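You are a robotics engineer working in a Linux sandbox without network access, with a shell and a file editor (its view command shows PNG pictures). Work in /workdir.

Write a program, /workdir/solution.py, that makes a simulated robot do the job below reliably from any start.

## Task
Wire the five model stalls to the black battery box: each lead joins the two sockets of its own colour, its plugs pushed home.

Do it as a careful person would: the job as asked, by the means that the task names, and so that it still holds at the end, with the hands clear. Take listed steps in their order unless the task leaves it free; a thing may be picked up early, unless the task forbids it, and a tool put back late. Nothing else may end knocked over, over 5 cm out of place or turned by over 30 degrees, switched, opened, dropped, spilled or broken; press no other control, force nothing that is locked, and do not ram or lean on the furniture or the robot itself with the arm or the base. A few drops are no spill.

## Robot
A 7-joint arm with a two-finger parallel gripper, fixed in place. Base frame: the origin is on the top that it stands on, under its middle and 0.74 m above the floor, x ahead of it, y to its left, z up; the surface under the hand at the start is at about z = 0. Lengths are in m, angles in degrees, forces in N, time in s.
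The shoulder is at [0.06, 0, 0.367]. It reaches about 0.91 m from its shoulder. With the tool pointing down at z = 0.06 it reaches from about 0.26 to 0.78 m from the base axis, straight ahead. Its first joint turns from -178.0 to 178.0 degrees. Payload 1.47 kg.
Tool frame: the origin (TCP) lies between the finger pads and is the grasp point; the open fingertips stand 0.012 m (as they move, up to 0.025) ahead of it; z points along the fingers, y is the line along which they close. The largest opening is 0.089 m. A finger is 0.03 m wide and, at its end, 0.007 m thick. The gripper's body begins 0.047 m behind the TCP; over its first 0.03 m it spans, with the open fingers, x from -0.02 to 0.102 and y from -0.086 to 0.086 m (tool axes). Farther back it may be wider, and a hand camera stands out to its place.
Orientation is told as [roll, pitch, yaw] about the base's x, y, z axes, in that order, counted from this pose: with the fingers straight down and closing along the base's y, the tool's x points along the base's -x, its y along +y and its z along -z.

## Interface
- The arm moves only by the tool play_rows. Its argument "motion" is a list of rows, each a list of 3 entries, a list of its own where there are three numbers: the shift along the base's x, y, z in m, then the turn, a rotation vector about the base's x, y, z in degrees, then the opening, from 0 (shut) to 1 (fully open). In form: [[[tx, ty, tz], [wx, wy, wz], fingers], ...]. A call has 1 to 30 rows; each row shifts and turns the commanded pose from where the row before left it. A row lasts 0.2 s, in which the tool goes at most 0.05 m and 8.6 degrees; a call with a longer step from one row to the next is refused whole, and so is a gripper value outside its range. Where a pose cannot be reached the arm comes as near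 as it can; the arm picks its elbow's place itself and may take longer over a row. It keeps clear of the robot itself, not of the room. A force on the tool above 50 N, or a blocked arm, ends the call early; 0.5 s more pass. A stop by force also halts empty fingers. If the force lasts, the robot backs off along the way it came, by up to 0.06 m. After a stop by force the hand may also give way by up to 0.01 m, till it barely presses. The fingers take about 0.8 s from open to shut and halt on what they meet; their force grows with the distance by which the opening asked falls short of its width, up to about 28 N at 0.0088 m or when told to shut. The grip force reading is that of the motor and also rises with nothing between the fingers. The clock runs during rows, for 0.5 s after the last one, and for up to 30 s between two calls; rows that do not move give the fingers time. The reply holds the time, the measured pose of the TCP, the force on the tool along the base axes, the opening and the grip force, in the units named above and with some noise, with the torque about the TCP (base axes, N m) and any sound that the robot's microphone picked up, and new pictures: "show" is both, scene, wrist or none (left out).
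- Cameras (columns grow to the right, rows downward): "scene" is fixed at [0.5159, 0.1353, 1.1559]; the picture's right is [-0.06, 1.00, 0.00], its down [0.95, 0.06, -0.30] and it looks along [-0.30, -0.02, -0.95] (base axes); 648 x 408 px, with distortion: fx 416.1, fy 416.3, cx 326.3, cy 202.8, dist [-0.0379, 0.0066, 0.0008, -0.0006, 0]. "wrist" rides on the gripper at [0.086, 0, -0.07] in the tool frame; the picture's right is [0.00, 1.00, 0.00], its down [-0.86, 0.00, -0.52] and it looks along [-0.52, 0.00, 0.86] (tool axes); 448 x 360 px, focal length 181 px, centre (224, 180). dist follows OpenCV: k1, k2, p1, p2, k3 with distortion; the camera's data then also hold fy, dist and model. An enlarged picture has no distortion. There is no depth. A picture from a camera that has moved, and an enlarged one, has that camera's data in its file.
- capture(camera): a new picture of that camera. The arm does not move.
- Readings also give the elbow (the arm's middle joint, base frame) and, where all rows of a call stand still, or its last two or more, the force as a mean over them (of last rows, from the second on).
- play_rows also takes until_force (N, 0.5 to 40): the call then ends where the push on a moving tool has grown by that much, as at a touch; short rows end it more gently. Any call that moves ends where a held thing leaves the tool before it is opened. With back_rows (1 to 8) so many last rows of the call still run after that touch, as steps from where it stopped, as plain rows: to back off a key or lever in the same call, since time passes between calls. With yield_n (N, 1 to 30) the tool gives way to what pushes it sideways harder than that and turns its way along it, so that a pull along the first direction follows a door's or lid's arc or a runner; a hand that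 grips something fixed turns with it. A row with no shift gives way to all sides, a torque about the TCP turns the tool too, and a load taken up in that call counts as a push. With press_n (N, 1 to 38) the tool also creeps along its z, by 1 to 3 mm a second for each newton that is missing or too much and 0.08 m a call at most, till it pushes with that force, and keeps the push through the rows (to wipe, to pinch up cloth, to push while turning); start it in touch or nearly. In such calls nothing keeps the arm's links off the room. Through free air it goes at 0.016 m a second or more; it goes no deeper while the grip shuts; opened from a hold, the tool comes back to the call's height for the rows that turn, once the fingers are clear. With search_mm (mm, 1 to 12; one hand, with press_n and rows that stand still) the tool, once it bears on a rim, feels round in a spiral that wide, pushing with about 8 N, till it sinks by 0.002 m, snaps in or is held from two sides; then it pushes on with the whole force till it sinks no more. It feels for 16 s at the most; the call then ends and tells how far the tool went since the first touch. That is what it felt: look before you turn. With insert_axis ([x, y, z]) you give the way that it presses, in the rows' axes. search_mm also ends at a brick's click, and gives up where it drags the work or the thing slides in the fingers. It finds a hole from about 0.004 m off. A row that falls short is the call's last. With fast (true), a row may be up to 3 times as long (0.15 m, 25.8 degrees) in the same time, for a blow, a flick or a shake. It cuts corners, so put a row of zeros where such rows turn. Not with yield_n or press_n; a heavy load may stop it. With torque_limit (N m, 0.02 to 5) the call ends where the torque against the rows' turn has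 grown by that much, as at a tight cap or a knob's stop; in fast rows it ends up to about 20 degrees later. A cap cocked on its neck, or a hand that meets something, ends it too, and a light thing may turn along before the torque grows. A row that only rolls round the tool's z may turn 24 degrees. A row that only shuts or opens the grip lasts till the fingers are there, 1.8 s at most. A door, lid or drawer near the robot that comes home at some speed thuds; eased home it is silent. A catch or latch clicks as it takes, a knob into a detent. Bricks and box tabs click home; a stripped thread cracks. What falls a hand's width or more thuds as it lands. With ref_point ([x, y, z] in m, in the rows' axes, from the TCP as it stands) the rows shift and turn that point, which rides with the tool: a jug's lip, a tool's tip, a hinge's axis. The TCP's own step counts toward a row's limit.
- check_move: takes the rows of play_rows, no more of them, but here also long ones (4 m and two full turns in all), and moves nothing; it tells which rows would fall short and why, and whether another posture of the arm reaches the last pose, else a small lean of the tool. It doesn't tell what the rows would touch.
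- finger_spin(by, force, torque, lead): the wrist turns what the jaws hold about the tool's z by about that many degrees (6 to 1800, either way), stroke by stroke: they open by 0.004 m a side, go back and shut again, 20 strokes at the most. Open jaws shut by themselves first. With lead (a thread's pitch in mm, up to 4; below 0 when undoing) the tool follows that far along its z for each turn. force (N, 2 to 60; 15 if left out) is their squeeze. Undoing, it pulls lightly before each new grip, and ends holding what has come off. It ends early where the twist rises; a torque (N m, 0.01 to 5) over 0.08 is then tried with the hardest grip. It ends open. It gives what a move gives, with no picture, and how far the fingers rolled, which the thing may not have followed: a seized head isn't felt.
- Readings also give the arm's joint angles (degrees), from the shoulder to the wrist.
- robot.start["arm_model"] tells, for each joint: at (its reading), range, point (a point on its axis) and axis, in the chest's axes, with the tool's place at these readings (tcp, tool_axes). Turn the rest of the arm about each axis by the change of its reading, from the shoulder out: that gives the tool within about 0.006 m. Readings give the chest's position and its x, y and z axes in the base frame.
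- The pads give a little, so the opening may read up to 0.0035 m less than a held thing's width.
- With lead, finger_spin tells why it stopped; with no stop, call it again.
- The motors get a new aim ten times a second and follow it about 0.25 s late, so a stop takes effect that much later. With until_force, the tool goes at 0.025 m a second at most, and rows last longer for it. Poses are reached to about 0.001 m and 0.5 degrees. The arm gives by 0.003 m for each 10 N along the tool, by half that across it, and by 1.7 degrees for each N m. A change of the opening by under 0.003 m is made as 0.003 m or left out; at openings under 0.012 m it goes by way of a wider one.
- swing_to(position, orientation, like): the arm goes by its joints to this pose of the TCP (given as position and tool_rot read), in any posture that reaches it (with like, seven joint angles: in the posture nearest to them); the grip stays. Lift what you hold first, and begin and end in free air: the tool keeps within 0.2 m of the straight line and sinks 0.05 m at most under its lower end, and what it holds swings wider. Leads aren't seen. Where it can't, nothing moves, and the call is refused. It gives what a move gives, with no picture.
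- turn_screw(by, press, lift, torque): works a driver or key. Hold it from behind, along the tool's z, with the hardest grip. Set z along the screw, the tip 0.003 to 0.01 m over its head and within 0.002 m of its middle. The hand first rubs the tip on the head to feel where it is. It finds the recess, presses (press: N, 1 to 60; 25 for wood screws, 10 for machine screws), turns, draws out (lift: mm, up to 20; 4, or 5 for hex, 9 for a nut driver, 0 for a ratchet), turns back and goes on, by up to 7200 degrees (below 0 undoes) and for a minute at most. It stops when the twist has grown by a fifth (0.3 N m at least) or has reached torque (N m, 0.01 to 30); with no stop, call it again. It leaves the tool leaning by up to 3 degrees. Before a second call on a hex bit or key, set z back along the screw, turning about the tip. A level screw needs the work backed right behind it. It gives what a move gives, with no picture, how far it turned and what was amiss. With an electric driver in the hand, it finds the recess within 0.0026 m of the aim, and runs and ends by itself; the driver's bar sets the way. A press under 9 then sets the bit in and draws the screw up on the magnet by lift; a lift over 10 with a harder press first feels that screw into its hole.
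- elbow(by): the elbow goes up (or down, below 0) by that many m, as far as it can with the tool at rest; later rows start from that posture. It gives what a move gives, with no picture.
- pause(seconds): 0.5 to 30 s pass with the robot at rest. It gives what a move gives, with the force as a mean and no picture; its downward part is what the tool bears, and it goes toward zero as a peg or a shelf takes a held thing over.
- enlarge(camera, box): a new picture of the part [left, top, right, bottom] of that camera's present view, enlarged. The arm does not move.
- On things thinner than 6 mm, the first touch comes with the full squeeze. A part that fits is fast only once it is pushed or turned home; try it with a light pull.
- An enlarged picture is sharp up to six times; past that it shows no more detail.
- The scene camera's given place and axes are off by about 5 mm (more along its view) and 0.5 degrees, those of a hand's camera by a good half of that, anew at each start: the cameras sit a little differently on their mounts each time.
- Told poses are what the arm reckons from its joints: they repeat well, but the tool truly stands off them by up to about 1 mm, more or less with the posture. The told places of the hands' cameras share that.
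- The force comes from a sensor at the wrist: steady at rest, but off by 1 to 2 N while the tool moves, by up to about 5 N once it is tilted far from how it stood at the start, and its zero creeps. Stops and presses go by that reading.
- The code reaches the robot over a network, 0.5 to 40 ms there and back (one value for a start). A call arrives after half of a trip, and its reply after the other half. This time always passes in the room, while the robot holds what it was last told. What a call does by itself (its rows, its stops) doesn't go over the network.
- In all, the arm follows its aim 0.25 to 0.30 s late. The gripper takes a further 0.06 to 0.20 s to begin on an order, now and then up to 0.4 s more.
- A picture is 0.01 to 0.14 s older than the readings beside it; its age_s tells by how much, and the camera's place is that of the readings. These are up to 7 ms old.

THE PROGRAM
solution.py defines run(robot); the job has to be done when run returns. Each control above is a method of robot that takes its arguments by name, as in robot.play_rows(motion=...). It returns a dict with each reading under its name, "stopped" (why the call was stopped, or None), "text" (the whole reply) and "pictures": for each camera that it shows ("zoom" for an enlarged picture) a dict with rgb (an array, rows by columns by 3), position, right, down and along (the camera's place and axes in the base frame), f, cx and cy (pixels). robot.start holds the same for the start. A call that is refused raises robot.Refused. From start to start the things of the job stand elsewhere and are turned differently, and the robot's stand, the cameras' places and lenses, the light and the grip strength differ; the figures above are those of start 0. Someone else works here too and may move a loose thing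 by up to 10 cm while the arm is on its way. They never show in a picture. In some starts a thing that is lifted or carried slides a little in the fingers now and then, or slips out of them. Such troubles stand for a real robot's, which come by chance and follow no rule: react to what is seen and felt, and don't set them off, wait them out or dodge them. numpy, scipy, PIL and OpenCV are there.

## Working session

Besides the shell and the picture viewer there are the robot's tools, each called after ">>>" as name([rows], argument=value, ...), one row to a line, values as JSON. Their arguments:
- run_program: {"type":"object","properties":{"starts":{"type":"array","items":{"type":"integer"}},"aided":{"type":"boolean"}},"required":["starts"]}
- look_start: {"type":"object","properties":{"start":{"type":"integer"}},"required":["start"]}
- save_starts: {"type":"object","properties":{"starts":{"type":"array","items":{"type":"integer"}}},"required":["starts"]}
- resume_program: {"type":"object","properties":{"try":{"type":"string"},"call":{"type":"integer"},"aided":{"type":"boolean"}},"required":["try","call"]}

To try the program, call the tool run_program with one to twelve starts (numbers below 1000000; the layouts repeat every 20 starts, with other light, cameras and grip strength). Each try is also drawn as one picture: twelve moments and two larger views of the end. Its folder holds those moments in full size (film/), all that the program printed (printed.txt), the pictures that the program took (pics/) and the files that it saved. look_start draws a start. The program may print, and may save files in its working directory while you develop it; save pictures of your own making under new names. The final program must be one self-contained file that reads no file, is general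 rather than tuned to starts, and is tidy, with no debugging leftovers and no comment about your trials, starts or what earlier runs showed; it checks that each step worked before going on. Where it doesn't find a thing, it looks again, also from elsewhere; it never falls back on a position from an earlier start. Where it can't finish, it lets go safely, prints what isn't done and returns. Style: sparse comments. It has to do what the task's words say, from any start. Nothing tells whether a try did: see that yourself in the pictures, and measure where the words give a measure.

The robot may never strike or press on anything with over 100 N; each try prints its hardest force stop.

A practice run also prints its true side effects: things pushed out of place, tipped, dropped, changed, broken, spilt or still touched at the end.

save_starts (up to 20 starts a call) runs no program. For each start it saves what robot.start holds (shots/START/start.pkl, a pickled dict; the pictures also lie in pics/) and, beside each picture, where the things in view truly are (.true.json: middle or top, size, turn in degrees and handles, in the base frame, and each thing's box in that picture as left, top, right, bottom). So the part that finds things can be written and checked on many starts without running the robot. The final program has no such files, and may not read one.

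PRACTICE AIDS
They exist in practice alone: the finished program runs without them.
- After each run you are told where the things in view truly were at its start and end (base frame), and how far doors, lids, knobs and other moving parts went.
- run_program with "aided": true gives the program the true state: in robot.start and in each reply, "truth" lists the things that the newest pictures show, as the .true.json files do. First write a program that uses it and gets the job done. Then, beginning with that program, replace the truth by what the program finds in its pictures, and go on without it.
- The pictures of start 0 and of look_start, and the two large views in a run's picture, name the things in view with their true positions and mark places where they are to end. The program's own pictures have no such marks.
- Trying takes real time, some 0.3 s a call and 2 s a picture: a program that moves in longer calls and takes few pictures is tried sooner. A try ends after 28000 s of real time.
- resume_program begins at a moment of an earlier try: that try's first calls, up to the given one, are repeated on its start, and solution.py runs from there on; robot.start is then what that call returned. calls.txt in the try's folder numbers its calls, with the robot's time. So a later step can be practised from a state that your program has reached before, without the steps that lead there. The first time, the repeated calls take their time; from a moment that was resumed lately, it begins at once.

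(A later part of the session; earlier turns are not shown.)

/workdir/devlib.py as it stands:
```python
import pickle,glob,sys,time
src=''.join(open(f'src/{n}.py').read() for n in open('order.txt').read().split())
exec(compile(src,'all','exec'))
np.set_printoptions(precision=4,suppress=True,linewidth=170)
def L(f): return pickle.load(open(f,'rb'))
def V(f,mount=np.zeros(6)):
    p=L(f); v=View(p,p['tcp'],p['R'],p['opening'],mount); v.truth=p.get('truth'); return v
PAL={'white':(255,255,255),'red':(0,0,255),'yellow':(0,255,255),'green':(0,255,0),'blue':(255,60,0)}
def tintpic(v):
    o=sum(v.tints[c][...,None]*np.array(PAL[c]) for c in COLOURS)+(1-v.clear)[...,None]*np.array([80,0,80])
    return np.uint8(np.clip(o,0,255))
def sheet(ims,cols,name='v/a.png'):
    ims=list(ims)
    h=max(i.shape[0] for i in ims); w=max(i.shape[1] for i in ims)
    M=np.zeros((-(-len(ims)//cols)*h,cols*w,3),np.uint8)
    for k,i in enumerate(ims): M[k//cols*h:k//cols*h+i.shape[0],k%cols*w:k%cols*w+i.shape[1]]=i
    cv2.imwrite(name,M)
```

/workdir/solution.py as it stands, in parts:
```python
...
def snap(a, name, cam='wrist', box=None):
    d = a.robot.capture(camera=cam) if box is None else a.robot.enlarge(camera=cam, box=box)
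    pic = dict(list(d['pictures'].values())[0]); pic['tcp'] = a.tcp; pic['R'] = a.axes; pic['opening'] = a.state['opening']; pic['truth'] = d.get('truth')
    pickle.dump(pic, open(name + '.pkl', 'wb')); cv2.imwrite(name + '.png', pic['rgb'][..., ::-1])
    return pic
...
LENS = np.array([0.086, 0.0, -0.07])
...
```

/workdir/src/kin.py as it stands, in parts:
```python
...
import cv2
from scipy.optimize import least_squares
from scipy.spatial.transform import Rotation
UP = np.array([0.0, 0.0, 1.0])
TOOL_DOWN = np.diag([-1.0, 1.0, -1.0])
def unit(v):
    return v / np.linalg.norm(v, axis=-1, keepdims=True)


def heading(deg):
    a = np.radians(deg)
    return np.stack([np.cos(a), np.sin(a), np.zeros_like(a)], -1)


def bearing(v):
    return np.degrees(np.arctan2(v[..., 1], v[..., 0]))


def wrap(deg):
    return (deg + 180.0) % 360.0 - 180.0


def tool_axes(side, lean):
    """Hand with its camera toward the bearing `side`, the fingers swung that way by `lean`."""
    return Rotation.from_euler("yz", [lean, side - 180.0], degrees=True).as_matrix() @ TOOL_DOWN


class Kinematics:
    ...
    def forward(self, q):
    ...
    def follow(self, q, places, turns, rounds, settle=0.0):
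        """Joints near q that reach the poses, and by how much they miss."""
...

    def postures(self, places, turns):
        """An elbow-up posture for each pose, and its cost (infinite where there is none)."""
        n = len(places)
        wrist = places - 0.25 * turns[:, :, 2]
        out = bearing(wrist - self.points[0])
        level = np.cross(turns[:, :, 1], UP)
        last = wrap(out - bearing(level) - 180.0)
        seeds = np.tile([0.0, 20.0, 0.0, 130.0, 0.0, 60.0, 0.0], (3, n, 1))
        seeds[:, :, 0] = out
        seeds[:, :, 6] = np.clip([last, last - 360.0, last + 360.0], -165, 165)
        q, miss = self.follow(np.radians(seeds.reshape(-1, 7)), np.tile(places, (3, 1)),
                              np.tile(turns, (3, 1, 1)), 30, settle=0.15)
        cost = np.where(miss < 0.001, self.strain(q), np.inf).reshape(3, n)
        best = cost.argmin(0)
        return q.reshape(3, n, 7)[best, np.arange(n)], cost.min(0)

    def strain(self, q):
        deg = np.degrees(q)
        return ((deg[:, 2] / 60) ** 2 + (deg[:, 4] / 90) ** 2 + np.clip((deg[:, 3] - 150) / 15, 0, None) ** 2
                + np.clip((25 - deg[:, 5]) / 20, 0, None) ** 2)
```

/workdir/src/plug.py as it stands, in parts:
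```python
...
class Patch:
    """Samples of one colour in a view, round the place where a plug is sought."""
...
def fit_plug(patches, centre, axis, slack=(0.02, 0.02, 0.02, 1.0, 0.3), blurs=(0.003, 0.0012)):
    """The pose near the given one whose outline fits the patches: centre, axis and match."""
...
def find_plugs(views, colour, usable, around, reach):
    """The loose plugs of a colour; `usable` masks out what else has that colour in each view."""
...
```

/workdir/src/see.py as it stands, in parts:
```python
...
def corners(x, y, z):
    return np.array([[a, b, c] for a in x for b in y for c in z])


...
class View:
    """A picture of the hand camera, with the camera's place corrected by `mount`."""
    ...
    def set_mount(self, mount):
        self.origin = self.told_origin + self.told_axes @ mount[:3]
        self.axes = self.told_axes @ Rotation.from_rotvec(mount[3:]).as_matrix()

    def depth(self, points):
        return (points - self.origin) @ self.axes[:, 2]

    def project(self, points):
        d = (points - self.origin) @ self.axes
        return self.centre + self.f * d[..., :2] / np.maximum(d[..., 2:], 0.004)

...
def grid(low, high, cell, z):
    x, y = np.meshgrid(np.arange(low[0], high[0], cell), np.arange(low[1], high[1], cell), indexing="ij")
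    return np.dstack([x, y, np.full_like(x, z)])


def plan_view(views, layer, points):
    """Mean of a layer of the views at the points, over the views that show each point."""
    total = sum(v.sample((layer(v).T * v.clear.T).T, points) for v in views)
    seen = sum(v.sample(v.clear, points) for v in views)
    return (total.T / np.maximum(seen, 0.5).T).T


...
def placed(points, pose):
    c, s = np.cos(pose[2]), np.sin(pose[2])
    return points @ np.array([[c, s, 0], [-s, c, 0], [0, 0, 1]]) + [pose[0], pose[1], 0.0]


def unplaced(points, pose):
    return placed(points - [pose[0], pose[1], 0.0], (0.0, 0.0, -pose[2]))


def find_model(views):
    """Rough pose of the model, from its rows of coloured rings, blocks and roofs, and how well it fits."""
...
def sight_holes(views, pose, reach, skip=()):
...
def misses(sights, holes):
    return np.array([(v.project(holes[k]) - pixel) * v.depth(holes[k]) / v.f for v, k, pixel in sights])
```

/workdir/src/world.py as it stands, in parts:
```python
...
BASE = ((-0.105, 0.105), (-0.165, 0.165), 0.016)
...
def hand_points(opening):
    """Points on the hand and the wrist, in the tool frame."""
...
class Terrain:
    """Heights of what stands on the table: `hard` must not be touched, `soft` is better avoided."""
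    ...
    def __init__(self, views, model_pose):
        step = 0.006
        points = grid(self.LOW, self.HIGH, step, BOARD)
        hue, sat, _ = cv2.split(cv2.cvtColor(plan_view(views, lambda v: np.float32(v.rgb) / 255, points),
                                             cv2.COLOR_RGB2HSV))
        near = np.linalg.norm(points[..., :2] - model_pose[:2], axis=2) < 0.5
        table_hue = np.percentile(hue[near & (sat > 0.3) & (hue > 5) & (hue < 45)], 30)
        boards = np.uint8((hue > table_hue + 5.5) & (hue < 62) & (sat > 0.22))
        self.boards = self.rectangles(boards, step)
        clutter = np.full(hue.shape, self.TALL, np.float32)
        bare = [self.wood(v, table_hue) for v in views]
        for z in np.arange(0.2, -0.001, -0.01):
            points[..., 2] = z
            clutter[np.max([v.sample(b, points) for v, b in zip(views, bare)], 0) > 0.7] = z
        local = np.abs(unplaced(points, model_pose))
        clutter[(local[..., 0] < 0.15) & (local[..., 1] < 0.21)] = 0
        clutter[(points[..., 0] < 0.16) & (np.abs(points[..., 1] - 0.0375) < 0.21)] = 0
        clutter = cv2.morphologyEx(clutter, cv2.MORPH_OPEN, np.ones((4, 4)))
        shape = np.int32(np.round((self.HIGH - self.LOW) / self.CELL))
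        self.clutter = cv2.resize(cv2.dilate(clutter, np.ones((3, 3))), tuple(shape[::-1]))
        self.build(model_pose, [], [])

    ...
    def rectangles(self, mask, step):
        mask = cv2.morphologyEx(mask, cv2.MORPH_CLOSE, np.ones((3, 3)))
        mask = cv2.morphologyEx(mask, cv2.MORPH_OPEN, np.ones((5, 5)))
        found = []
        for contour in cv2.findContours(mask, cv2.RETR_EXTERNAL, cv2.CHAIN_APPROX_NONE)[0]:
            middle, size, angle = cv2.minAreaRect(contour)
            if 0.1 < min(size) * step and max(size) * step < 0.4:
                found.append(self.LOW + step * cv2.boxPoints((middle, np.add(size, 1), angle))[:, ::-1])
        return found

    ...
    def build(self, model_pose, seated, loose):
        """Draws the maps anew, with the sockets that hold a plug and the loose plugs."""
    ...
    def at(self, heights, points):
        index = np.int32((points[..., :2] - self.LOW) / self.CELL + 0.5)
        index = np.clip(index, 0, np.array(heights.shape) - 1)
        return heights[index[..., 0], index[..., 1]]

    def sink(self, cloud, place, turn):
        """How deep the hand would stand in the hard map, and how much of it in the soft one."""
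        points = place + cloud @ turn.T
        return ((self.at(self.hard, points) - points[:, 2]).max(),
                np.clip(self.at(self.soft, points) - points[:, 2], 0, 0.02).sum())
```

View /workdir/v/a.png

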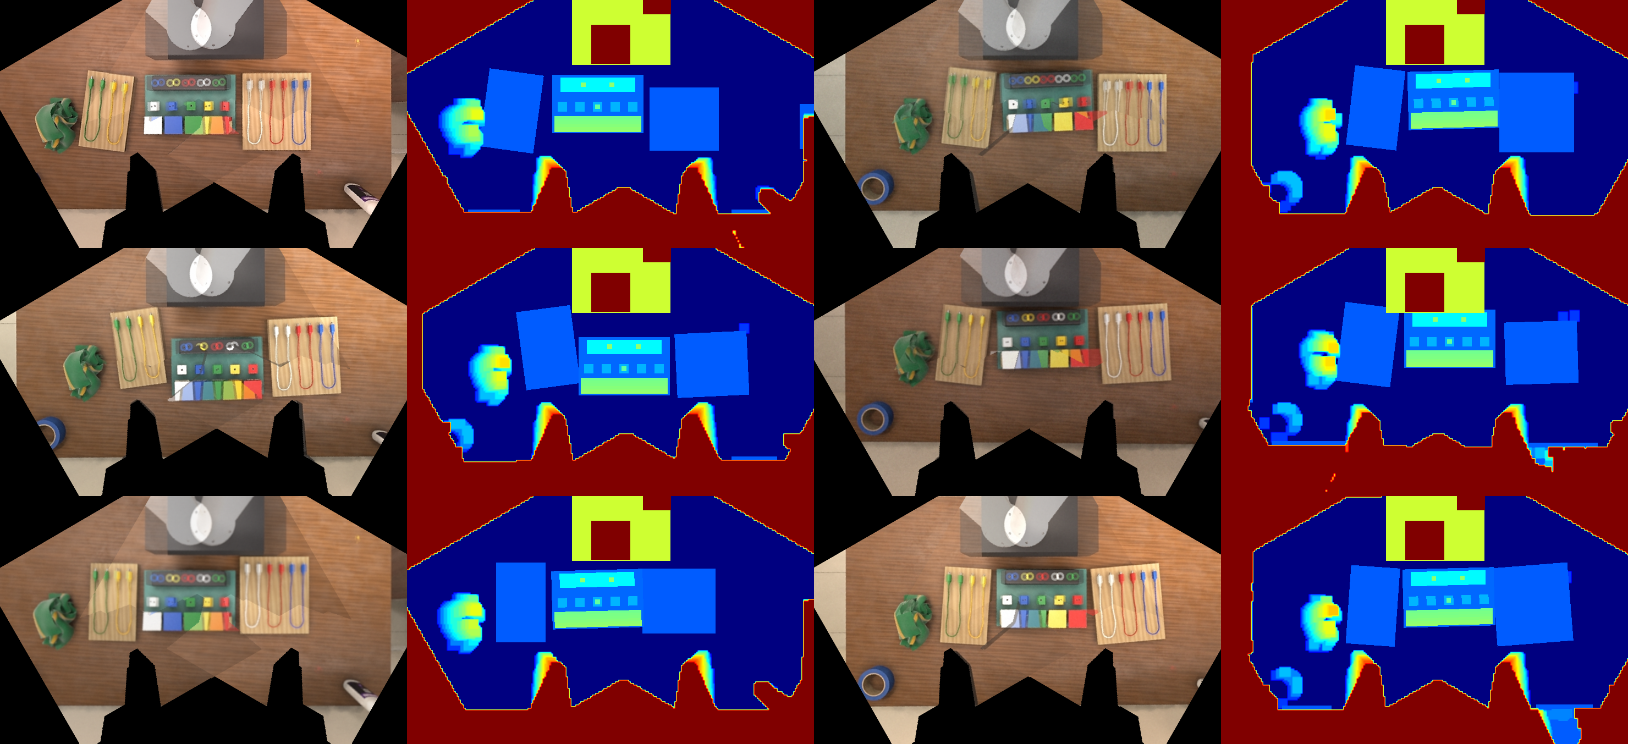

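```bash
cd /workdir && python3 - <<'EOF'
s=open('src/kin.py').read()
s=s.replace('''    return Rotation.from_euler("yz", [lean, side - 180.0], degrees=True).as_matrix() @ TOOL_DOWN
''','''    angles = np.stack(np.broadcast_arrays(lean, side - 180.0), -1)
    turns = Rotation.from_euler("yz", angles.reshape(-1, 2), degrees=True).as_matrix() @ TOOL_DOWN
    return turns.reshape(angles.shape[:-1] + (3, 3))


def side_and_lean(turn):
    side = bearing(np.cross(UP, turn[:, 1]))
    return side, np.degrees(np.arctan2(turn[:, 2] @ heading(side), -turn[2, 2]))
''')
a=s.index('    def postures'); b=s.index('    def strain')
s=s[:a]+'''    def postures(self, places, turns):
        """Elbow-up postures for each pose, with the last joint wound three ways, and their costs."""
        wrist = places - 0.25 * turns[:, :, 2]
        out = bearing(wrist - self.points[0])
        last = wrap(out - bearing(np.cross(UP, turns[:, :, 1])))
        seeds = np.tile([0.0, 20.0, 0.0, 130.0, 0.0, 60.0, 0.0], (3, len(places), 1))
        seeds[:, :, 0] = out
        seeds[:, :, 6] = np.clip([last, last - 360.0, last + 360.0], -160, 160)
        q, miss = self.follow(np.radians(seeds.reshape(-1, 7)), np.tile(places, (3, 1)),
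                              np.tile(turns, (3, 1, 1)), 30, settle=0.15)
        return q.reshape(3, -1, 7), np.where(miss < 0.001, self.strain(q), np.inf).reshape(3, -1)

    def track(self, q, places, turns):
        """Follows several ways at once (steps by ways); gives the last joints and the worst cost of each."""
        q, cost = np.tile(q, (places.shape[1], 1)), 0.0
        for place, turn in zip(places, turns):
            q, miss = self.follow(q, place, turn, 6, settle=0.1)
            cost = np.maximum(cost, np.where(miss < 0.002, self.strain(q), np.inf))
        return q, cost

'''+s[b:]
s=s.replace('''                + np.clip((25 - deg[:, 5]) / 20, 0, None) ** 2)''','''                + np.clip((25 - deg[:, 5]) / 20, 0, None) ** 2
                + np.clip((np.abs(deg[:, 6]) - 160) / 15, 0, None) ** 2)''')
s=s.replace("from scipy.optimize import least_squares","from scipy.optimize import least_squares, linear_sum_assignment")
open('src/kin.py','w').write(s)

s=open('src/world.py').read()
s=s.replace('''        boards = np.uint8((hue > table_hue + 5.5) & (hue < 62) & (sat > 0.22))
        self.boards = self.rectangles(boards, step)
''','''        local = np.abs(unplaced(points, model_pose))
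        on_model = (local[..., 0] < BASE[0][1]) & (local[..., 1] < BASE[1][1])
        self.boards = self.rectangles(near & ~on_model & (hue > table_hue + 5.5) & (hue < 50) & (sat > 0.25), step)
''').replace('''        local = np.abs(unplaced(points, model_pose))
        clutter[(local''','''        clutter[(local''').replace('''        mask = cv2.morphologyEx(mask, cv2.MORPH_CLOSE, np.ones((3, 3)))
        mask = cv2.morphologyEx(mask, cv2.MORPH_OPEN, np.ones((5, 5)))
''','''        mask = cv2.morphologyEx(np.uint8(mask), cv2.MORPH_OPEN, np.ones((2, 2)))
        mask = cv2.morphologyEx(mask, cv2.MORPH_CLOSE, np.ones((7, 7)))
        mask = cv2.morphologyEx(mask, cv2.MORPH_OPEN, np.ones((9, 9)))
''').replace("axis=2) < 0.5\n","axis=2) < 0.6\n")
open('src/world.py','w').write(s)
EOF
cat > src/arm.py <<'EOF'


class Stuck(Exception):
    """A step did not go as it should."""


class Arm:
    """Keeps the commanded pose and turns poses into rows."""

    def __init__(self, robot):
        self.robot = robot
        self.kin = Kinematics(robot.start)
        self.grip = 1.0
        self.note(robot.start)
        self.rebase()

    def note(self, reply):
        self.state = reply
        self.q = np.radians(reply["joint angles"])
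        self.tcp = np.array(reply["position"])
        self.axes = Rotation.from_euler("xyz", reply["tool_rot"], degrees=True).as_matrix() @ TOOL_DOWN
        self.opening = reply["opening"]
        return reply

    def rebase(self):
        self.place, self.turn = self.tcp.copy(), self.axes.copy()

    def rows(self, poses, step, swing):
        rows = []
        place, turn = self.place, self.turn
        for next_place, next_turn in poses:
            shift = next_place - place
            twist = Rotation.from_matrix(next_turn @ turn.T).as_rotvec(degrees=True)
            n = int(max(1, np.ceil(np.linalg.norm(shift) / step), np.ceil(np.linalg.norm(twist) / swing)))
            rows += [[(shift / n).tolist(), (twist / n).tolist(), self.grip]] * n
            place, turn = next_place, next_turn
        return rows

    def in_reach(self, poses):
        try:
            return not self.robot.check_move(motion=self.rows(poses, 1.0, 90.0)).get("would fall short")
        except self.robot.Refused:
            return False

    def play(self, poses, step=0.035, **options):
        """Runs through the poses; true if the last one was reached without a stop."""
        rows = self.rows(poses, step, 7.0)
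        for k in range(0, len(rows), 30):
            if self.note(self.robot.play_rows(motion=rows[k:k + 30], **options))["stopped"]:
                self.rebase()
                return False
        self.place, self.turn = np.array(poses[-1][0]), poses[-1][1]
        off = Rotation.from_matrix(self.turn @ self.axes.T).magnitude()
        if np.linalg.norm(self.place - self.tcp) > 0.008 or off > 0.05:
            self.rebase()
            return False
        return True

    def line(self, place, turn=None, **options):
        return self.play([(np.asarray(place, float), self.turn if turn is None else turn)], **options)

    def still(self, rows=1, **options):
        return self.note(self.robot.play_rows(motion=[[[0, 0, 0], [0, 0, 0], self.grip]] * rows, **options))

    def fingers(self, width):
        self.grip = float(np.clip(width / 0.0887, 0.0, 1.0))
        return self.still()["opening"]

    def swing(self, place, turn, q):
        angles = Rotation.from_matrix(turn @ TOOL_DOWN).as_euler("xyz", degrees=True)
        try:
            self.note(self.robot.swing_to(position=place.tolist(), orientation=angles.tolist(),
                                          like=np.degrees(q).tolist()))
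        except self.robot.Refused:
            return False
        self.rebase()
        if self.state["stopped"] or np.linalg.norm(self.tcp - place) > 0.004:
            return False
        self.place, self.turn = place.copy(), turn
        return True
EOF
cat > src/job.py <<'EOF'


HIGH = 0.25
CARRY = 0.19
CORD = 0.33
DEPTH = 0.009
OPEN_WIDTH = 0.026

# How a plug sits in the hand: its middle in the tool frame, and its pin's angle from the tool's z toward x.
Hold = namedtuple("Hold", "centre angle")


def hold_at(angle):
    """The hold at this angle in which the fingers just clear both the ground and the socket's face."""
    sin, cos = np.sin(np.radians(angle)), np.cos(np.radians(angle))
    along, up = np.array([sin, 0, cos]), np.sign(sin) * np.array([cos, 0, -sin])
    ahead = 0.0095 - 0.015 * abs(sin) if abs(angle) < 50 else -0.002 * cos
    return Hold(0.0245 * UP - ahead * along - (0.015 * abs(cos) - 0.0053) * up, angle)


def hand_pose(hold, centre, axis):
    """Where the hand is when it holds a plug that lies so: place, side and lean."""
    swing = np.degrees(np.arccos(-axis[..., 2]))
    side, lean = (bearing(axis), swing - hold.angle) if hold.angle > 0 else (bearing(-axis), -swing - hold.angle)
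    return centre - tool_axes(side, lean) @ hold.centre, side, lean


def over_socket(hold, hole, side, height):
    """The hand's place when the pin's tip is that high over the hole."""
    return hole + (TIP + height) * UP - tool_axes(side, -hold.angle) @ hold.centre


def lifted(place, z):
    place = np.array(place)
    place[..., 2] = np.maximum(place[..., 2], z)
    return place


def ways(start, ends, anchor):
    """Up, across and down from one pose (place, side, lean) to each of several: places and turns, steps by ways."""
    share = np.r_[0, 0, np.linspace(0, 1, 11), 1][:, None]
    places = lifted(start[0] + share[..., None] * (ends[0] - start[0]), CARRY)
    places[0], places[1], places[-1] = start[0] + 0.03 * UP, lifted(start[0], 0.12), ends[0]
    if anchor is not None:
        out = places[1:-1, :, :2] - anchor[:2]
        limit = np.sqrt(CORD ** 2 - (places[1:-1, :, 2:] - anchor[2] - 0.04) ** 2)
        places[1:-1, :, :2] -= out * np.clip(1 - limit / np.linalg.norm(out, axis=2, keepdims=True), 0, 1)
    return places, tool_axes(start[1] + share * (ends[1] - start[1]), start[2] + share * (ends[2] - start[2]))


class Job:
    def __init__(self, robot):
        self.robot = robot
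        self.arm = Arm(robot)
        self.mount = np.zeros(6)
        self.wide = View(robot.start["pictures"]["wrist"], self.arm.tcp, self.arm.axes, self.arm.opening, self.mount)
        self.shut_hand, self.open_hand = hand_points(0.018), hand_points(OPEN_WIDTH)
        self.pose = self.terrain = None
        self.sockets, self.seated = {}, set()
        self.loose = {colour: [] for colour in COLOURS}

    # Moving and looking

    def rise(self):
        arm = self.arm
        for _ in range(3):
            if arm.place[2] > HIGH - 0.005 or arm.line(lifted(arm.place, HIGH)):
                return
            arm.line(arm.place + 0.03 * (UP + unit(arm.place * [1, 1, 0])))
        raise Stuck("the hand cannot be raised")

    def goto(self, place, turn, q):
        """Takes the empty hand up, across by the joints and down again."""
        arm = self.arm
        self.rise()
        top = lifted(place, HIGH)
        q = arm.kin.follow(q[None], top[None], turn[None], 12)[0][0]
        if not arm.swing(top, turn, q):
            middle = arm.kin.forward(0.5 * (arm.q + q)[None])
            arm.swing(lifted(middle[0][0], HIGH + 0.1), middle[1][0], 0.5 * (arm.q + q))
            if not arm.swing(top, turn, q):
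                raise Stuck("the arm cannot swing there")
        if top[2] > place[2] and not arm.line(place):
            raise Stuck("the arm was stopped on its way down")

    def put_camera(self, spot, sides, lean):
        """Brings the hand camera to the spot, with the easiest of these sides."""
        sides = np.array(sides, float)
        turns = tool_axes(sides, lean)
        places = spot - turns @ LENS
        q, cost = self.arm.kin.postures(places, turns)
        cost += 0.25 * np.abs(q - self.arm.q).max(2)
        cost += 20 * np.clip(0.26 - np.linalg.norm((places - 0.25 * turns[:, :, 2])[:, :2] - [0.06, 0], axis=1), 0, 1)
        if self.terrain:
            cost += [np.inf if self.terrain.sink(self.open_hand, p, t)[0] > -0.03 else 0 for p, t in zip(places, turns)]
        i, k = np.unravel_index(cost.argmin(), cost.shape)
        if not np.isfinite(cost[i, k]):
            raise Stuck("the camera cannot be brought there")
        self.goto(places[k], turns[k], q[i, k])

    def view(self, around=None, zoom=1.0):
        arm, wide = self.arm, self.wide
        if around is None:
            picture = self.robot.capture(camera="wrist")["pictures"]["wrist"]
        else:
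            size = np.array(wide.rgb.shape[1::-1])
            box = np.round(size / zoom)
            middle = wide.project(wide.tcp + wide.tool @ arm.axes.T @ (around - arm.tcp))
            corner = np.clip(np.round(middle - box / 2), 0, size - box)
            picture = self.robot.enlarge(camera="wrist", box=[int(x) for x in (*corner, *(corner + box))])
            picture = picture["pictures"]["zoom"]
        return View(picture, arm.tcp, arm.axes, arm.opening, self.mount)

    def stereo(self, around, zoom=2.0, sides=np.arange(-165, 180, 30)):
        """Two enlarged views of a place from above, a hand's length apart."""
        arm = self.arm
        arm.grip = 1.0
        self.put_camera(np.array([*around[:2], 0.36]), sides, 16.0)
        middle, views = arm.place.copy(), []
        for way in (-1, 1):
            arm.line(middle + way * 0.085 * arm.turn[:, 1])
            views.append(self.view(np.array([*around[:2], 0.02]), zoom))
        return views

    # The model

    def holes(self):
        return placed(HOLES, self.pose)

    def redraw(self, but=None):
        self.terrain.build(self.pose, self.seated, [p for plugs in self.loose.values() for p in plugs if p is not but])

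    def survey(self):
        views = []
        for spot, sides, lean in (((0.28, 0.14, 0.43), (120, 135), 31), ((0.36, 0.27, 0.46), (25, 45), 20),
                                  ((0.36, -0.24, 0.46), (-25, -45), 20), ((0.28, -0.1, 0.43), (-120, -135), 31)):
            self.put_camera(np.array(spot), sides, lean)
            views.append(self.view())
        self.pose, score = find_model(views)
        log('model', self.pose, score)  # DEV
        if score < 0.35:
            raise Stuck("the model is not to be seen")
        self.terrain = Terrain(views, self.pose)
        return views

    def calibrate(self, views):
        """Finds the camera's true mount and the model's exact pose from the sockets."""
        middle = placed(np.array([-0.03, 0, 0.03]), self.pose)
        for side in (-75, 75):
            self.put_camera(middle + 0.11 * heading(side) + 0.29 * UP, (side - 15, side, side + 15), 0.0)
            views.append(self.view(middle, 1.8))
        sights = sight_holes(views, self.pose, 0.012)
        if len(sights) < 15:
            raise Stuck("too few sockets are seen")

        def residual(x):
            for view in views:
                view.set_mount(x[:6])
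            weights = [[1 / max(0.0003, 0.3 * v.depth(middle) / v.f)] for v, _, _ in sights]
            return np.r_[(misses(sights, placed(HOLES, x[6:])) * weights).ravel(), x[:3] / 0.003, x[3:6] / 0.005]

        x = least_squares(residual, np.r_[self.mount, self.pose], loss="soft_l1", x_scale=0.001).x
        log('calibrate', len(sights), x, np.percentile(np.abs(residual(x)), [50, 90, 100]))  # DEV
        self.mount, self.pose = x[:6], x[6:]
        for view in views + [self.wide]:
            view.set_mount(self.mount)
        rings = self.holes()[:, None] + 0.0095 * heading(np.arange(0.0, 360.0, 20.0))
        shares = np.array([plan_view(views, lambda v: v.tints[c], rings).mean(1) for c in COLOURS])
        box, stall = (linear_sum_assignment(-shares[:, k:k + 5])[1] + k for k in (0, 5))
        self.sockets = {c: (int(b), int(s)) for c, b, s in zip(COLOURS, box, stall)}
        log('sockets', self.sockets)  # DEV

    def track(self, views, reach=0.008):
        """Corrects the model's pose by the empty sockets in the views; gives the ones that were seen."""
        sights = sight_holes(views, self.pose, reach, self.seated)
        if sights:
            def residual(x):
                weights = [[1 / (0.003 * v.depth(self.holes()[k]))] for v, k, _ in sights]
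                return np.r_[(misses(sights, placed(HOLES, x)) * weights).ravel(), (x - self.pose) / [0.004, 0.004, 0.02]]

            pose = least_squares(residual, self.pose, loss="cauchy", x_scale=[1, 1, 10]).x
            good = np.linalg.norm(misses(sights, placed(HOLES, pose)), axis=1) < 0.0015
            log('track', [k for _, k, _ in sights], good.sum(), (pose - self.pose) * 1000)  # DEV
            self.pose = pose
            sights = [s for s, ok in zip(sights, good) if ok]
        return sights

    # Loose plugs

    def usable(self, view, colour):
        """The part of a view in which this colour can only belong to a loose lead."""
        mask = view.clear.copy()
        box, stall = self.sockets[colour]
        y = HOLES[stall, 1]
        parts = [HOLES[box] + 0.0135 * heading(np.arange(0.0, 360.0, 30.0)),
                 HOLES[stall] + corners((-0.018, 0.018), (-0.018, 0.018), (-0.012, 0.001)),
                 corners((0.042,), (y - 0.031, y + 0.031), (0.064, 0.072)).tolist()
                 + corners((0.102,), (y - 0.031, y + 0.031), (0.075, 0.084)).tolist()]
        parts += [HOLES[k] + corners((-0.009, 0.009), (-0.009, 0.009), (0, 0.036)) for k in (box, stall)
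                  if k in self.seated]
        if colour == "white":
            parts.append(corners((0.044, 0.06), (-0.155, 0.155), (0.016, 0.04)))
        for part in parts:
            pixels = np.clip(view.project(placed(np.array(part), self.pose)), -5000, 5000)
            cv2.fillConvexPoly(mask, cv2.convexHull(np.int32(np.round(pixels))), 0.0)
        return mask

    def plugs_in(self, views, colour, around):
        plugs = find_plugs(views, colour, [self.usable(v, colour) for v in views], around, 0.24)
        plugs = [p for p in plugs if self.terrain.at(self.terrain.clutter, p.centre) < 0.035]
        log('plugs', colour, [(p.centre.round(4), round(bearing(p.axis)), round(np.degrees(p.axis[2])), round(p.match, 2), plug_error(colour, p)) for p in plugs])  # DEV
        return plugs[:len(self.empty(colour))]

    def empty(self, colour):
        return [k for k in self.sockets[colour] if k not in self.seated]

    def anchor(self, colour):
        """Where the cord leaves the plug that is home already, if one is."""
        for k in self.sockets[colour]:
            if k in self.seated:
                return self.holes()[k] + 0.04 * UP
        return None

    def find(self, colour):
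        """Looks for the loose plugs of a lead where they were, then farther afield."""
        known = [p.centre for p in self.loose[colour]]
        aims = [np.mean(known, 0)] if known else []
        aims += list(placed(np.array([[0, y, 0] for y in (0, 0.25, -0.25)] + [[0.17, y, 0] for y in (0.17, -0.17)]
                                     + [[0, 0.42, 0], [0, -0.42, 0]]), self.pose))
        for n, aim in enumerate(aims):
            try:
                views = self.stereo(aim, 2.0 if n == 0 else 1.6)
            except Stuck:
                continue
            plugs = self.plugs_in(views, colour, aim)
            if plugs:
                self.loose[colour] = plugs
                return plugs
        raise Stuck(f"no loose {colour} plug is to be seen")

    # Planning

    def grasps(self, plug, angles):
        """The clear and reachable ways to take a plug: cost, hold, pose and posture."""
        found = []
        for angle in angles:
            hold = hold_at(angle)
            place, side, lean = hand_pose(hold, plug.centre, plug.axis)
            turn = tool_axes(side, lean)
            hard, soft = self.terrain.sink(self.open_hand, place, turn)
            log('grasp', angle, round(side), round(lean), round(hard, 4), round(soft, 3))  # DEV
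            if hard < 0.003:
                place = place + max(hard, 0) * UP
                q, cost = self.arm.kin.postures(place[None], turn[None])
                for posture in q[np.isfinite(cost[:, 0]), 0]:
                    up = np.linspace(place, lifted(place, HIGH), 4)[:, None]
                    strain = self.arm.kin.track(posture, up, np.tile(turn, (4, 1, 1, 1)))[1][0]
                    if np.isfinite(strain):
                        found.append((strain + soft, hold, (place, side, lean), posture))
        return found

    def carries(self, start, q, hold, socket, other, anchor):
        """The clear and reachable ways to bring a held plug over a socket, best first: cost and poses."""
        hole = self.holes()[socket]
        sides = np.round(start[1] / 5) * 5 + np.arange(-260.0, 261.0, 5.0)
        ends = over_socket(hold, hole, sides, -DEPTH)
        hard, soft = np.array([self.terrain.sink(self.shut_hand, p, t)
                               for p, t in zip(ends, tool_axes(sides, -hold.angle))]).T
        sides, ends, soft = sides[hard < 0], ends[hard < 0], soft[hard < 0]
        if not len(sides):
            return []
        places, turns = ways(start, (ends, sides, -hold.angle), anchor)
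        strain = self.arm.kin.track(q, places, turns)[1]
        seen = np.unwrap(bearing(other - places), period=360, axis=0)
        twist = wrap(start[1] + 180 - seen[0]) + sides - start[1] - (seen[-1] - seen[0])
        cost = 0.5 * strain + soft + ((sides - start[1]) / 150) ** 2 + 0.5 * (twist / 200) ** 2
        log('carries', socket, [(int(sides[k]), round(cost[k], 2), round(strain[k], 2), round(soft[k], 2), int(twist[k])) for k in np.argsort(cost)[:3]])  # DEV
        return [(cost[k], list(zip(places[:, k], turns[:, k]))) for k in np.argsort(cost) if np.isfinite(cost[k])]

    def shifts(self, start, q, hold, plug, other, anchor):
        """Ways to lay a held plug down where it can be taken for plugging in, best first."""
        terrain, work = self.terrain, hold_at(30.0)
        spots = grid(plug.centre[:2] - 0.24, plug.centre[:2] + 0.25, 0.03, 0).reshape(-1, 3)
        spots = spots[np.linalg.norm((spots - other)[:, :2], axis=1) < 0.27]
        floor = spots[:, None] + 0.03 * heading(np.arange(0.0, 360.0, 30.0))
        spots[:, 2] = terrain.at(terrain.ground, spots)
        spots = spots[(terrain.at(terrain.hard, floor) == spots[:, 2:]).all(1)] + 0.006 * UP
        options = []
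        for spot in spots:
            for turned in np.arange(-180.0, 181.0, 20.0):
                axis = heading(bearing(plug.axis) + turned)
                place, side, lean = hand_pose(work, spot, axis)
                hard, soft = terrain.sink(self.open_hand[::3], place, tool_axes(side, lean))
                bend = wrap(bearing(other - spot) - bearing(-axis))
                if hard < 0.0005:
                    options.append((6 * soft + 4 * np.linalg.norm(spot - plug.centre) + (turned / 120) ** 2
                                    + (bend / 150) ** 2, turned, spot, axis, place, tool_axes(side, lean)))
        options = sorted(options, key=lambda o: o[0])[:150]
        if not options:
            return []
        cost, turned, spots, axes, places, turns = (np.array(column) for column in zip(*options))
        cost += 0.5 * self.arm.kin.postures(places, turns)[1].min(0)
        ends, _, leans = hand_pose(hold, spots, axes)
        places, turns = ways(start, (ends, start[1] + turned, leans), anchor)
        cost += 0.5 * self.arm.kin.track(q, places, turns)[1]
        cost += [np.inf if terrain.sink(self.open_hand, p, t)[0] > 0.002 else 0 for p, t in zip(ends, turns[-1])]
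        log('shifts', [(spots[k].round(3), int(turned[k]), round(cost[k], 2)) for k in np.argsort(cost)[:3]])  # DEV
        return [(cost[k], list(zip(places[:, k], turns[:, k]))) for k in np.argsort(cost) if np.isfinite(cost[k])]

    # Handling

    def here(self):
        return (self.arm.place, *side_and_lean(self.arm.turn))

    def pick(self, colour, plug, hold, pose, q):
        arm = self.arm
        turn = tool_axes(*pose[1:])
        self.goto(pose[0] + 0.06 * UP, turn, q)
        view = self.view(plug.centre, 2.5)
        patch = Patch(view, view.tints[colour], self.usable(view, colour), plug.centre)
        seen = fit_plug([patch], plug.centre, plug.axis, slack=(0.02, 0.02, 0.001, 1.0, 0.02))
        log('hover', (seen.centre - plug.centre) * 1000, wrap(bearing(seen.axis) - bearing(plug.axis)), seen.match, plug_error(colour, seen))  # DEV
        if seen.match < 0.5:
            raise Stuck(f"the {colour} plug is no longer where it was seen")
        place, side, lean = hand_pose(hold, seen.centre, seen.axis)
        turn = tool_axes(side, lean)
        hard = self.terrain.sink(self.open_hand, place, turn)[0]
        if hard > 0.004:
            raise Stuck(f"there is no room round the {colour} plug")
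        place += max(hard, 0) * UP
        arm.fingers(OPEN_WIDTH)
        if not arm.play([(place + 0.03 * UP, turn), (place + 0.008 * UP, turn)], step=0.015):
            raise Stuck("the hand was stopped over the plug")
        if arm.line(place - 0.004 * UP, step=0.002, until_force=3):
            arm.line(place)
        else:
            arm.line(arm.place + 0.0008 * UP)
        log('touch', (arm.tcp - place) * 1000)  # DEV
        width = arm.fingers(0.0)
        if not 0.0095 < width < 0.0135:
            raise Stuck(f"the fingers missed the {colour} plug")
        return seen

    def let_go(self):
        arm = self.arm
        arm.fingers(0.02)
        arm.line(arm.place + 0.03 * UP, step=0.01)
        self.rise()

    def run_way(self, options, short):
        """Follows the first of the ways that the arm can reach, ending that much above its end."""
        for _, poses in options[:8]:
            if self.arm.in_reach(poses):
                place, turn = poses[-1]
                if not self.arm.play(poses[:-1] + [(place + short * UP, turn)]):
                    raise Stuck("the arm was stopped on its way")
                return
        raise Stuck("there is no way for the arm")

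    def lay_down(self):
        arm = self.arm
        if not arm.line(arm.place - 0.014 * UP, step=0.002, until_force=2.5):
            arm.line(arm.place + 0.0008 * UP)
        self.let_go()

    def plug_in(self, colour, hold, socket):
        arm = self.arm
        sights = self.track([self.view(self.holes()[socket], 1.6)])
        held_log(self, colour, 'over')  # DEV
        hole, side = self.holes()[socket], side_and_lean(arm.turn)[0]
        touch = over_socket(hold, hole, side, 0.0)
        if not arm.play([(touch + 0.02 * UP, arm.turn), (touch + 0.006 * UP, arm.turn)], step=0.015):
            raise Stuck("the hand was stopped over the socket")
        arm.line(touch - 0.012 * UP, step=0.002, until_force=3)
        log('contact', (arm.tcp - touch) * 1000)  # DEV
        reply = arm.still(10, press_n=32, search_mm=4, insert_axis=[0, 0, -1])
        arm.rebase()
        log('pressed', (arm.tcp - touch) * 1000, reply.get("heard"), reply["stopped"])  # DEV
        held_log(self, colour, 'pressed')  # DEV
        if "snap" not in str(reply.get("heard")):
            raise Stuck(f"the {colour} plug did not go home")
        self.seated.add(socket)

    def step(self, colour):
        """Takes one loose plug of a lead to its socket, or to a place from which that can be done."""
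        plugs = self.find(colour)
        holes, anchor = self.holes(), self.anchor(colour)
        plug = min(plugs, key=lambda p: np.linalg.norm(p.centre[:2] - self.pose[:2]))
        rest = [p for p in plugs if p is not plug]
        other = anchor if anchor is not None else rest[0].centre if rest else plug.centre - 0.1 * plug.axis
        socket = min(self.empty(colour), key=lambda k: np.linalg.norm(holes[k] - other))
        self.redraw(but=plug)
        plans = []
        for cost, hold, pose, q in self.grasps(plug, (30.0, 35.0, 40.0)):
            for more, _ in self.carries(pose, q, hold, socket, other, anchor)[:1]:
                plans.append((0.5 * cost + more + (hold.angle - 30) / 10, hold, pose, q))
        direct = bool(plans)
        if not direct:
            plans = [(cost + abs(abs(hold.angle) - 80) / 40, hold, pose, q)
                     for cost, hold, pose, q in self.grasps(plug, (50.0, 70.0, 90.0, 110.0, -70.0, -90.0, -110.0, -130.0))]
        if not plans:
            raise Stuck(f"the {colour} plug lies out of the fingers' reach")
        _, hold, pose, q = min(plans, key=lambda plan: plan[0])
        log('plan', direct, hold.angle, np.degrees(q).round())  # DEV
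        plug = self.pick(colour, plug, hold, pose, q)
        held_log(self, colour, 'gripped')  # DEV
        if direct:
            self.run_way(self.carries(self.here(), self.arm.q, hold, socket, other, anchor), DEPTH + 0.05)
            self.plug_in(colour, hold, socket)
            self.loose[colour] = rest
            self.let_go()
        else:
            self.run_way(self.shifts(self.here(), self.arm.q, hold, plug, other, anchor), 0.01)
            self.loose[colour] = rest + [plug._replace(centre=self.arm.tcp + self.arm.axes @ hold.centre)]
            self.lay_down()

    def work(self):
        self.calibrate(self.survey())
        for board in self.terrain.boards:
            middle = np.array([*board.mean(0), 0.0])
            views = self.stereo(middle, 1.6)
            for colour in COLOURS:
                self.loose[colour] = self.loose[colour] or self.plugs_in(views, colour, middle)
        order = sorted(COLOURS, key=lambda c: min([np.linalg.norm(p.centre[:2] - self.pose[:2]) for p in self.loose[c]],
                                                  default=1.0))
        for colour in order:
            for _ in range(5):
                if self.empty(colour):
                    log('=====', colour, self.arm.state['time'])  # DEV
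                    try:
                        self.step(colour)
                    except Stuck as trouble:
                        print(trouble)
                        log('STUCK', trouble)  # DEV
                        self.let_go()


def run(robot):
    robot = Spy(robot)  # DEV
    job = Job(robot)
    job.work()
    job.stereo(np.array([*job.pose[:2], 0]), 1.8)  # DEV
    print("seated", sorted(job.seated))
EOF
cat > src/dev.py <<'EOF'


import pickle, time
np.set_printoptions(precision=4, suppress=True, linewidth=220, legacy='1.25') if np.__version__ >= '2' else np.set_printoptions(precision=4, suppress=True, linewidth=220)
TRUTH = {'now': [], 'n': 0, 'call': 0}
def log(*a):
    with open('log.txt', 'a') as f:
        print(*a, file=f)
def true_plugs(colour):
    out = []
    for t in TRUTH['now']:
        if t['name'] == colour + ' plug':
            tilt = np.radians(t['tilt']); ax = -np.cos(tilt) * UP + np.sin(tilt) * heading(t['yaw'] - 90.0)
            out.append((np.array(t['centre']) + 0.001 * ax, ax))
    return out
def plug_error(colour, p):
    T = true_plugs(colour)
    if not T: return ''
    c, ax = min(T, key=lambda t: np.linalg.norm(t[0] - p.centre))
    return f'err{((p.centre - c) * 1000).round(1)}mm {np.degrees(np.arccos(np.clip(ax @ p.axis, -1, 1))):.0f}deg'
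def held_log(job, colour, tag):
    a = job.arm
    job.view(a.tcp + a.axes @ np.array([-0.005, 0, 0.028]), 4.0)
    T = true_plugs(colour)
    if T:
        c, ax = min(T, key=lambda t: np.linalg.norm(t[0] - a.tcp)); ax = ax @ a.axes
        log('  held', tag, ((c - a.tcp) @ a.axes * 1000).round(1), round(np.degrees(np.arctan2(ax[0], ax[2]))), 'world', c.round(4), 'pic', TRUTH['n'] - 1)
class Spy:
    def __init__(self, robot):
        self.r = robot; self.start = robot.start; self.Refused = robot.Refused
    def __getattr__(self, name):
        def call(**kw):
            TRUTH['call'] += 1
            try:
                d = getattr(self.r, name)(**kw)
            except self.Refused as e:
                log('  #', TRUTH['call'], name, 'REFUSED', str(e)[:200]); raise
            if name == 'check_move':
                if d.get('would fall short'): log('  # check', str(d.get('would fall short'))[:200])
            elif name in ('capture', 'enlarge'):
                pic = dict(list(d['pictures'].values())[0]); TRUTH['now'] = d.get('truth') or []
                pic.update(tcp=np.array(d['position']), R=Rotation.from_euler('xyz', d['tool_rot'], degrees=True).as_matrix() @ TOOL_DOWN, opening=d['opening'], truth=d.get('truth'))
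                pickle.dump(pic, open(f"v{TRUTH['n']:03d}.pkl", 'wb')); log('  # pic', TRUTH['n']); TRUTH['n'] += 1
            else:
                opts = {k: v for k, v in kw.items() if k in ('until_force', 'press_n')}
                log('  #', TRUTH['call'], name[:5], opts or '', d['time'], d['position'], np.round(d['joint angles']).astype(int), d['opening'], d['ft_force'], d.get('heard') or '', (d['stopped'] or '')[:90])
            return d
        return call
EOF
cat > build.py <<'EOF'
import sys
final='final' in sys.argv
names=open('order.txt').read().split()
s=''.join(open(f'src/{n}.py').read() for n in names)
if final: s=''.join(l for l in s.splitlines(True) if '# DEV' not in l)
else: s+=open('src/dev.py').read()
for a in sys.argv[1:]:
    if a.endswith('.py'): s+=open(a).read()
open('solution.py','w').write(s); compile(s,'solution.py','exec'); print(len(s.splitlines()),'lines')
EOF
echo "kin arm see plug world job" > order.txt
python3 - <<'EOF'
s=open('/workdir/devlib.py').read()
s=s.replace("exec(compile(src,'all','exec'))","exec(compile(src,'all','exec'))\nlog=print\nplug_error=lambda *a:''")
open('/workdir/devlib.py','w').write(s)
EOF
python3 build.py && python3 -c "
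from devlib import *
print(side_and_lean(tool_axes(70.,-30.)), side_and_lean(tool_axes(180.,60.)))
for a in (30.,40.,90.,-90.,-130.): h=hold_at(a); print(h, hand_pose(h,np.zeros(3),heading(180.)))
k=Kinematics(L('shots/0/start.pkl'))
R=tool_axes(np.array([180.,135]),np.array([60.,31]));q,c=k.postures(np.array([[0.22,0.16,0.04],[0.3,0.1,0.3]]),R);print(np.degrees(q).round(),c)
"
```

```text
1086 lines
(np.float64(70.00000000000001), np.float64(-29.999999999999996)) (np.float64(180.0), np.float64(59.99999999999999))
Hold(centre=array([-0.0077,  0.    ,  0.0266]), angle=30.0) (array([0.0192, 0.    , 0.0199]), np.float64(180.0), np.float64(60.0))
Hold(centre=array([-0.0047,  0.    ,  0.0286]), angle=40.0) (array([0.0189, 0.    , 0.0219]), np.float64(180.0), np.float64(50.0))
Hold(centre=array([0.    , 0.    , 0.0192]), angle=90.0) (array([0.    , 0.    , 0.0192]), np.float64(180.0), np.float64(0.0))
Hold(centre=array([-0.    ,  0.    ,  0.0192]), angle=-90.0) (array([0.    , 0.    , 0.0192]), np.float64(-7.016709298534876e-15), np.float64(0.0))
Hold(centre=array([-0.0018,  0.    ,  0.0287]), angle=-130.0) (array([-0.017 , -0.    ,  0.0231]), np.float64(-7.016709298534876e-15), np.float64(40.0))
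[[[  13.   42.   10.  129.   16.   67. -169.]
  [   2.  -24.    1.  146.   23.   81. -141.]]

 [[  13.   42.   10.  129.   16.   67. -169.]
  [   2.  -24.    0.  146.   23.   81. -141.]]

 [[  52.   46.  -25.  127.   39.   79.  171.]
  [ -95.  -90.   58.  136.   56.  141.  163.]]] [[0.4582 0.0641]
 [0.4582 0.0639]
 [0.9055 1.3807]]
```

>>> run_program(starts=[0], aided=true)

```text
start 0: the program crashed; ended at 2 s after 2 calls; force stops 0; side effects: none; picture: runs/008_start0/film.png
truly, at the start (base frame, m): red lead middle [0.331, 0.265, 0.016]; red plug middle [0.209, 0.286, 0.02], turned -90.0 degrees; red plug middle [0.209, 0.244, 0.02], turned -90.0 degrees; yellow lead middle [0.334, -0.32, 0.016]; yellow plug middle [0.217, -0.283, 0.02], turned -98.0 degrees; yellow plug middle [0.211, -0.324, 0.02], turned -98.0 degrees; green lead middle [0.323, -0.403, 0.016]; green plug middle [0.205, -0.366, 0.02], turned -98.0 degrees; green plug middle [0.2, -0.408, 0.02], turned -98.0 degrees; blue lead middle [0.331, 0.345, 0.016]; blue plug middle [0.209, 0.366, 0.02], turned -90.0 degrees; blue plug middle [0.209, 0.324, 0.02], turned -90.0 degrees; white lead middle [0.331, 0.185, 0.016]; white plug middle [0.209, 0.206, 0.02], turned -90.0 degrees; white plug middle [0.209, 0.164, 0.02], turned -90.0 degrees; wide lead board middle [0.305, 0.265, 0.007], turned -90.0 degrees
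truly, at the end (base frame, m): red lead middle [0.331, 0.265, 0.016]; red plug middle [0.209, 0.286, 0.02], turned -90.0 degrees; red plug middle [0.209, 0.244, 0.02], turned -90.0 degrees; yellow lead middle [0.334, -0.32, 0.016]; yellow plug middle [0.217, -0.283, 0.02], turned -98.0 degrees; yellow plug middle [0.211, -0.324, 0.02], turned -98.0 degrees; green lead middle [0.323, -0.403, 0.016]; green plug middle [0.205, -0.366, 0.02], turned -98.0 degrees; green plug middle [0.2, -0.408, 0.02], turned -98.0 degrees; blue lead middle [0.331, 0.345, 0.016]; blue plug middle [0.209, 0.366, 0.02], turned -90.0 degrees; blue plug middle [0.209, 0.324, 0.02], turned -90.0 degrees; white lead middle [0.331, 0.185, 0.016]; white plug middle [0.209, 0.206, 0.02], turned -90.0 degrees; white plug middle [0.209, 0.164, 0.02], turned -90.0 degrees; model stall street middle [0.275, -0.05, 0.04], turned -90.0 degrees
Traceback (most recent call last):
  File "solution.py", line 1036, in run
    job.work()
    ~~~~~~~~^^
  File "solution.py", line 1013, in work
    self.calibrate(self.survey())
                   ~~~~~~~~~~~^^
  File "solution.py", line 733, in survey
    views.append(self.view())
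                 ~~~~~~~~~^^
  File "solution.py", line 699, in view
    picture = self.robot.capture(camera="wrist")["pictures"]["wrist"]
              ~~~~~~~~~~~~~~~~~~^^^^^^^^^^^^^^^^
  File "solution.py", line 1080, in call
    pic.update(tcp=np.array(d['position']), R=Rotation.from_euler('xyz', d['tool_rot'], degrees=True).as_matrix() @ TOOL_DOWN, opening=d['opening'], truth=d.get('truth'))
                            ~^^^^^^^^^^^^
KeyError: 'position'
```

```bash
cd /workdir && python3 - <<'EOF'
s=open('src/dev.py').read()
s=s.replace("pic.update(tcp=np.array(d['position']), R=Rotation.from_euler('xyz', d['tool_rot'], degrees=True).as_matrix() @ TOOL_DOWN, opening=d['opening'], truth=d.get('truth'))",
"e = self.last; pic.update(tcp=np.array(e['position']), R=Rotation.from_euler('xyz', e['tool_rot'], degrees=True).as_matrix() @ TOOL_DOWN, opening=e['opening'], truth=d.get('truth'))")
s=s.replace("self.start = robot.start;","self.start = self.last = robot.start;").replace("                opts = {","                self.last = d\n                opts = {")
open('src/dev.py','w').write(s)
EOF
python3 build.py
```

```text
1087 lines
```

>>> run_program(starts=[0], aided=true)

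```text
start 0: the program crashed; ended at 7 s after 7 calls; force stops 0; side effects: none; picture: runs/009_start0/film.png
truly, at the start (base frame, m): red lead middle [0.331, 0.265, 0.016]; red plug middle [0.209, 0.286, 0.02], turned -90.0 degrees; red plug middle [0.209, 0.244, 0.02], turned -90.0 degrees; yellow lead middle [0.334, -0.32, 0.016]; yellow plug middle [0.217, -0.283, 0.02], turned -98.0 degrees; yellow plug middle [0.211, -0.324, 0.02], turned -98.0 degrees; green lead middle [0.323, -0.403, 0.016]; green plug middle [0.205, -0.366, 0.02], turned -98.0 degrees; green plug middle [0.2, -0.408, 0.02], turned -98.0 degrees; blue lead middle [0.331, 0.345, 0.016]; blue plug middle [0.209, 0.366, 0.02], turned -90.0 degrees; blue plug middle [0.209, 0.324, 0.02], turned -90.0 degrees; white lead middle [0.331, 0.185, 0.016]; white plug middle [0.209, 0.206, 0.02], turned -90.0 degrees; white plug middle [0.209, 0.164, 0.02], turned -90.0 degrees; wide lead board middle [0.305, 0.265, 0.007], turned -90.0 degrees
truly, at the end (base frame, m): red lead middle [0.331, 0.265, 0.016]; red plug middle [0.209, 0.286, 0.02], turned -90.0 degrees; red plug middle [0.209, 0.244, 0.02], turned -90.0 degrees; yellow lead middle [0.334, -0.32, 0.016]; yellow plug middle [0.217, -0.283, 0.02], turned -98.0 degrees; yellow plug middle [0.211, -0.324, 0.02], turned -98.0 degrees; green lead middle [0.323, -0.403, 0.016]; green plug middle [0.205, -0.366, 0.02], turned -98.0 degrees; green plug middle [0.2, -0.408, 0.02], turned -98.0 degrees; blue lead middle [0.331, 0.345, 0.016]; blue plug middle [0.209, 0.366, 0.02], turned -90.0 degrees; blue plug middle [0.209, 0.324, 0.02], turned -90.0 degrees; white lead middle [0.331, 0.185, 0.016]; white plug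 middle [0.209, 0.206, 0.02], turned -90.0 degrees; white plug middle [0.209, 0.164, 0.02], turned -90.0 degrees; model stall street middle [0.275, -0.05, 0.04], turned -90.0 degrees
Traceback (most recent call last):
  File "solution.py", line 1036, in run
    job.work()
    ~~~~~~~~^^
  File "solution.py", line 1013, in work
    self.calibrate(self.survey())
                   ~~~~~~~~~~~^^
  File "solution.py", line 732, in survey
    self.put_camera(np.array(spot), sides, lean)
    ~~~~~~~~~~~~~~~^^^^^^^^^^^^^^^^^^^^^^^^^^^^^
  File "solution.py", line 694, in put_camera
    self.goto(places[k], turns[k], q[i, k])
    ~~~~~~~~~^^^^^^^^^^^^^^^^^^^^^^^^^^^^^^
  File "solution.py", line 677, in goto
    raise Stuck("the arm cannot swing there")
<run_path>.Stuck: the arm cannot swing there
```

```bash
cd /workdir && cat runs/009_start0/log.txt; python3 -c "
from devlib import *
k=Kinematics(L('shots/0/start.pkl'))
R=tool_axes(np.array([-25.,-45]),20);P=np.array([0.36,-0.24,0.46])-R@LENS;q,c=k.postures(P,R);print(P,np.degrees(q).round(),c)"
```

```text
  # 1 swing  1.7 [0.3066, 0.1134, 0.3261] [   4  -24    0  142   24   84 -137] 0.0887 [1.0, 0.2, -0.9]  
  # pic 0
  # 3 swing  5.1 [0.319, 0.2296, 0.3647] [ 40 -42   1 153   3  49  -6] 0.0887 [0.4, 0.4, 0.3]  
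  # pic 1
  # 5 swing_to REFUSED it found no way there; nothing moved
  # 6 swing  6.9 [0.3979, 0.0005, 0.3642] [ -2 -44   0 154   5  51 -14] 0.0887 [0.0, 0.5, 0.5]  
  # 7 swing_to REFUSED it found no way there; nothing moved
[[ 0.3085 -0.216   0.3648]
 [ 0.3198 -0.1998  0.3648]] [[[ -45.  -45.    0.  154.    9.   53.  -24.]
  [ -36.  -47.   -0.  155.   -4.   52.   11.]]

 [[ -54.  -46.    8.  154.   17.   54.  -30.]
  [ -51.  -48.   13.  155.   10.   52.   -0.]]

 [[-174. -115.   21.  148.   86.  152.  174.]
  [ -24.  -47.  -10.  155.  -14.   53.   19.]]] [[0.0904 0.1185]
 [0.12   0.1677]
 [   inf 0.1535]]
```

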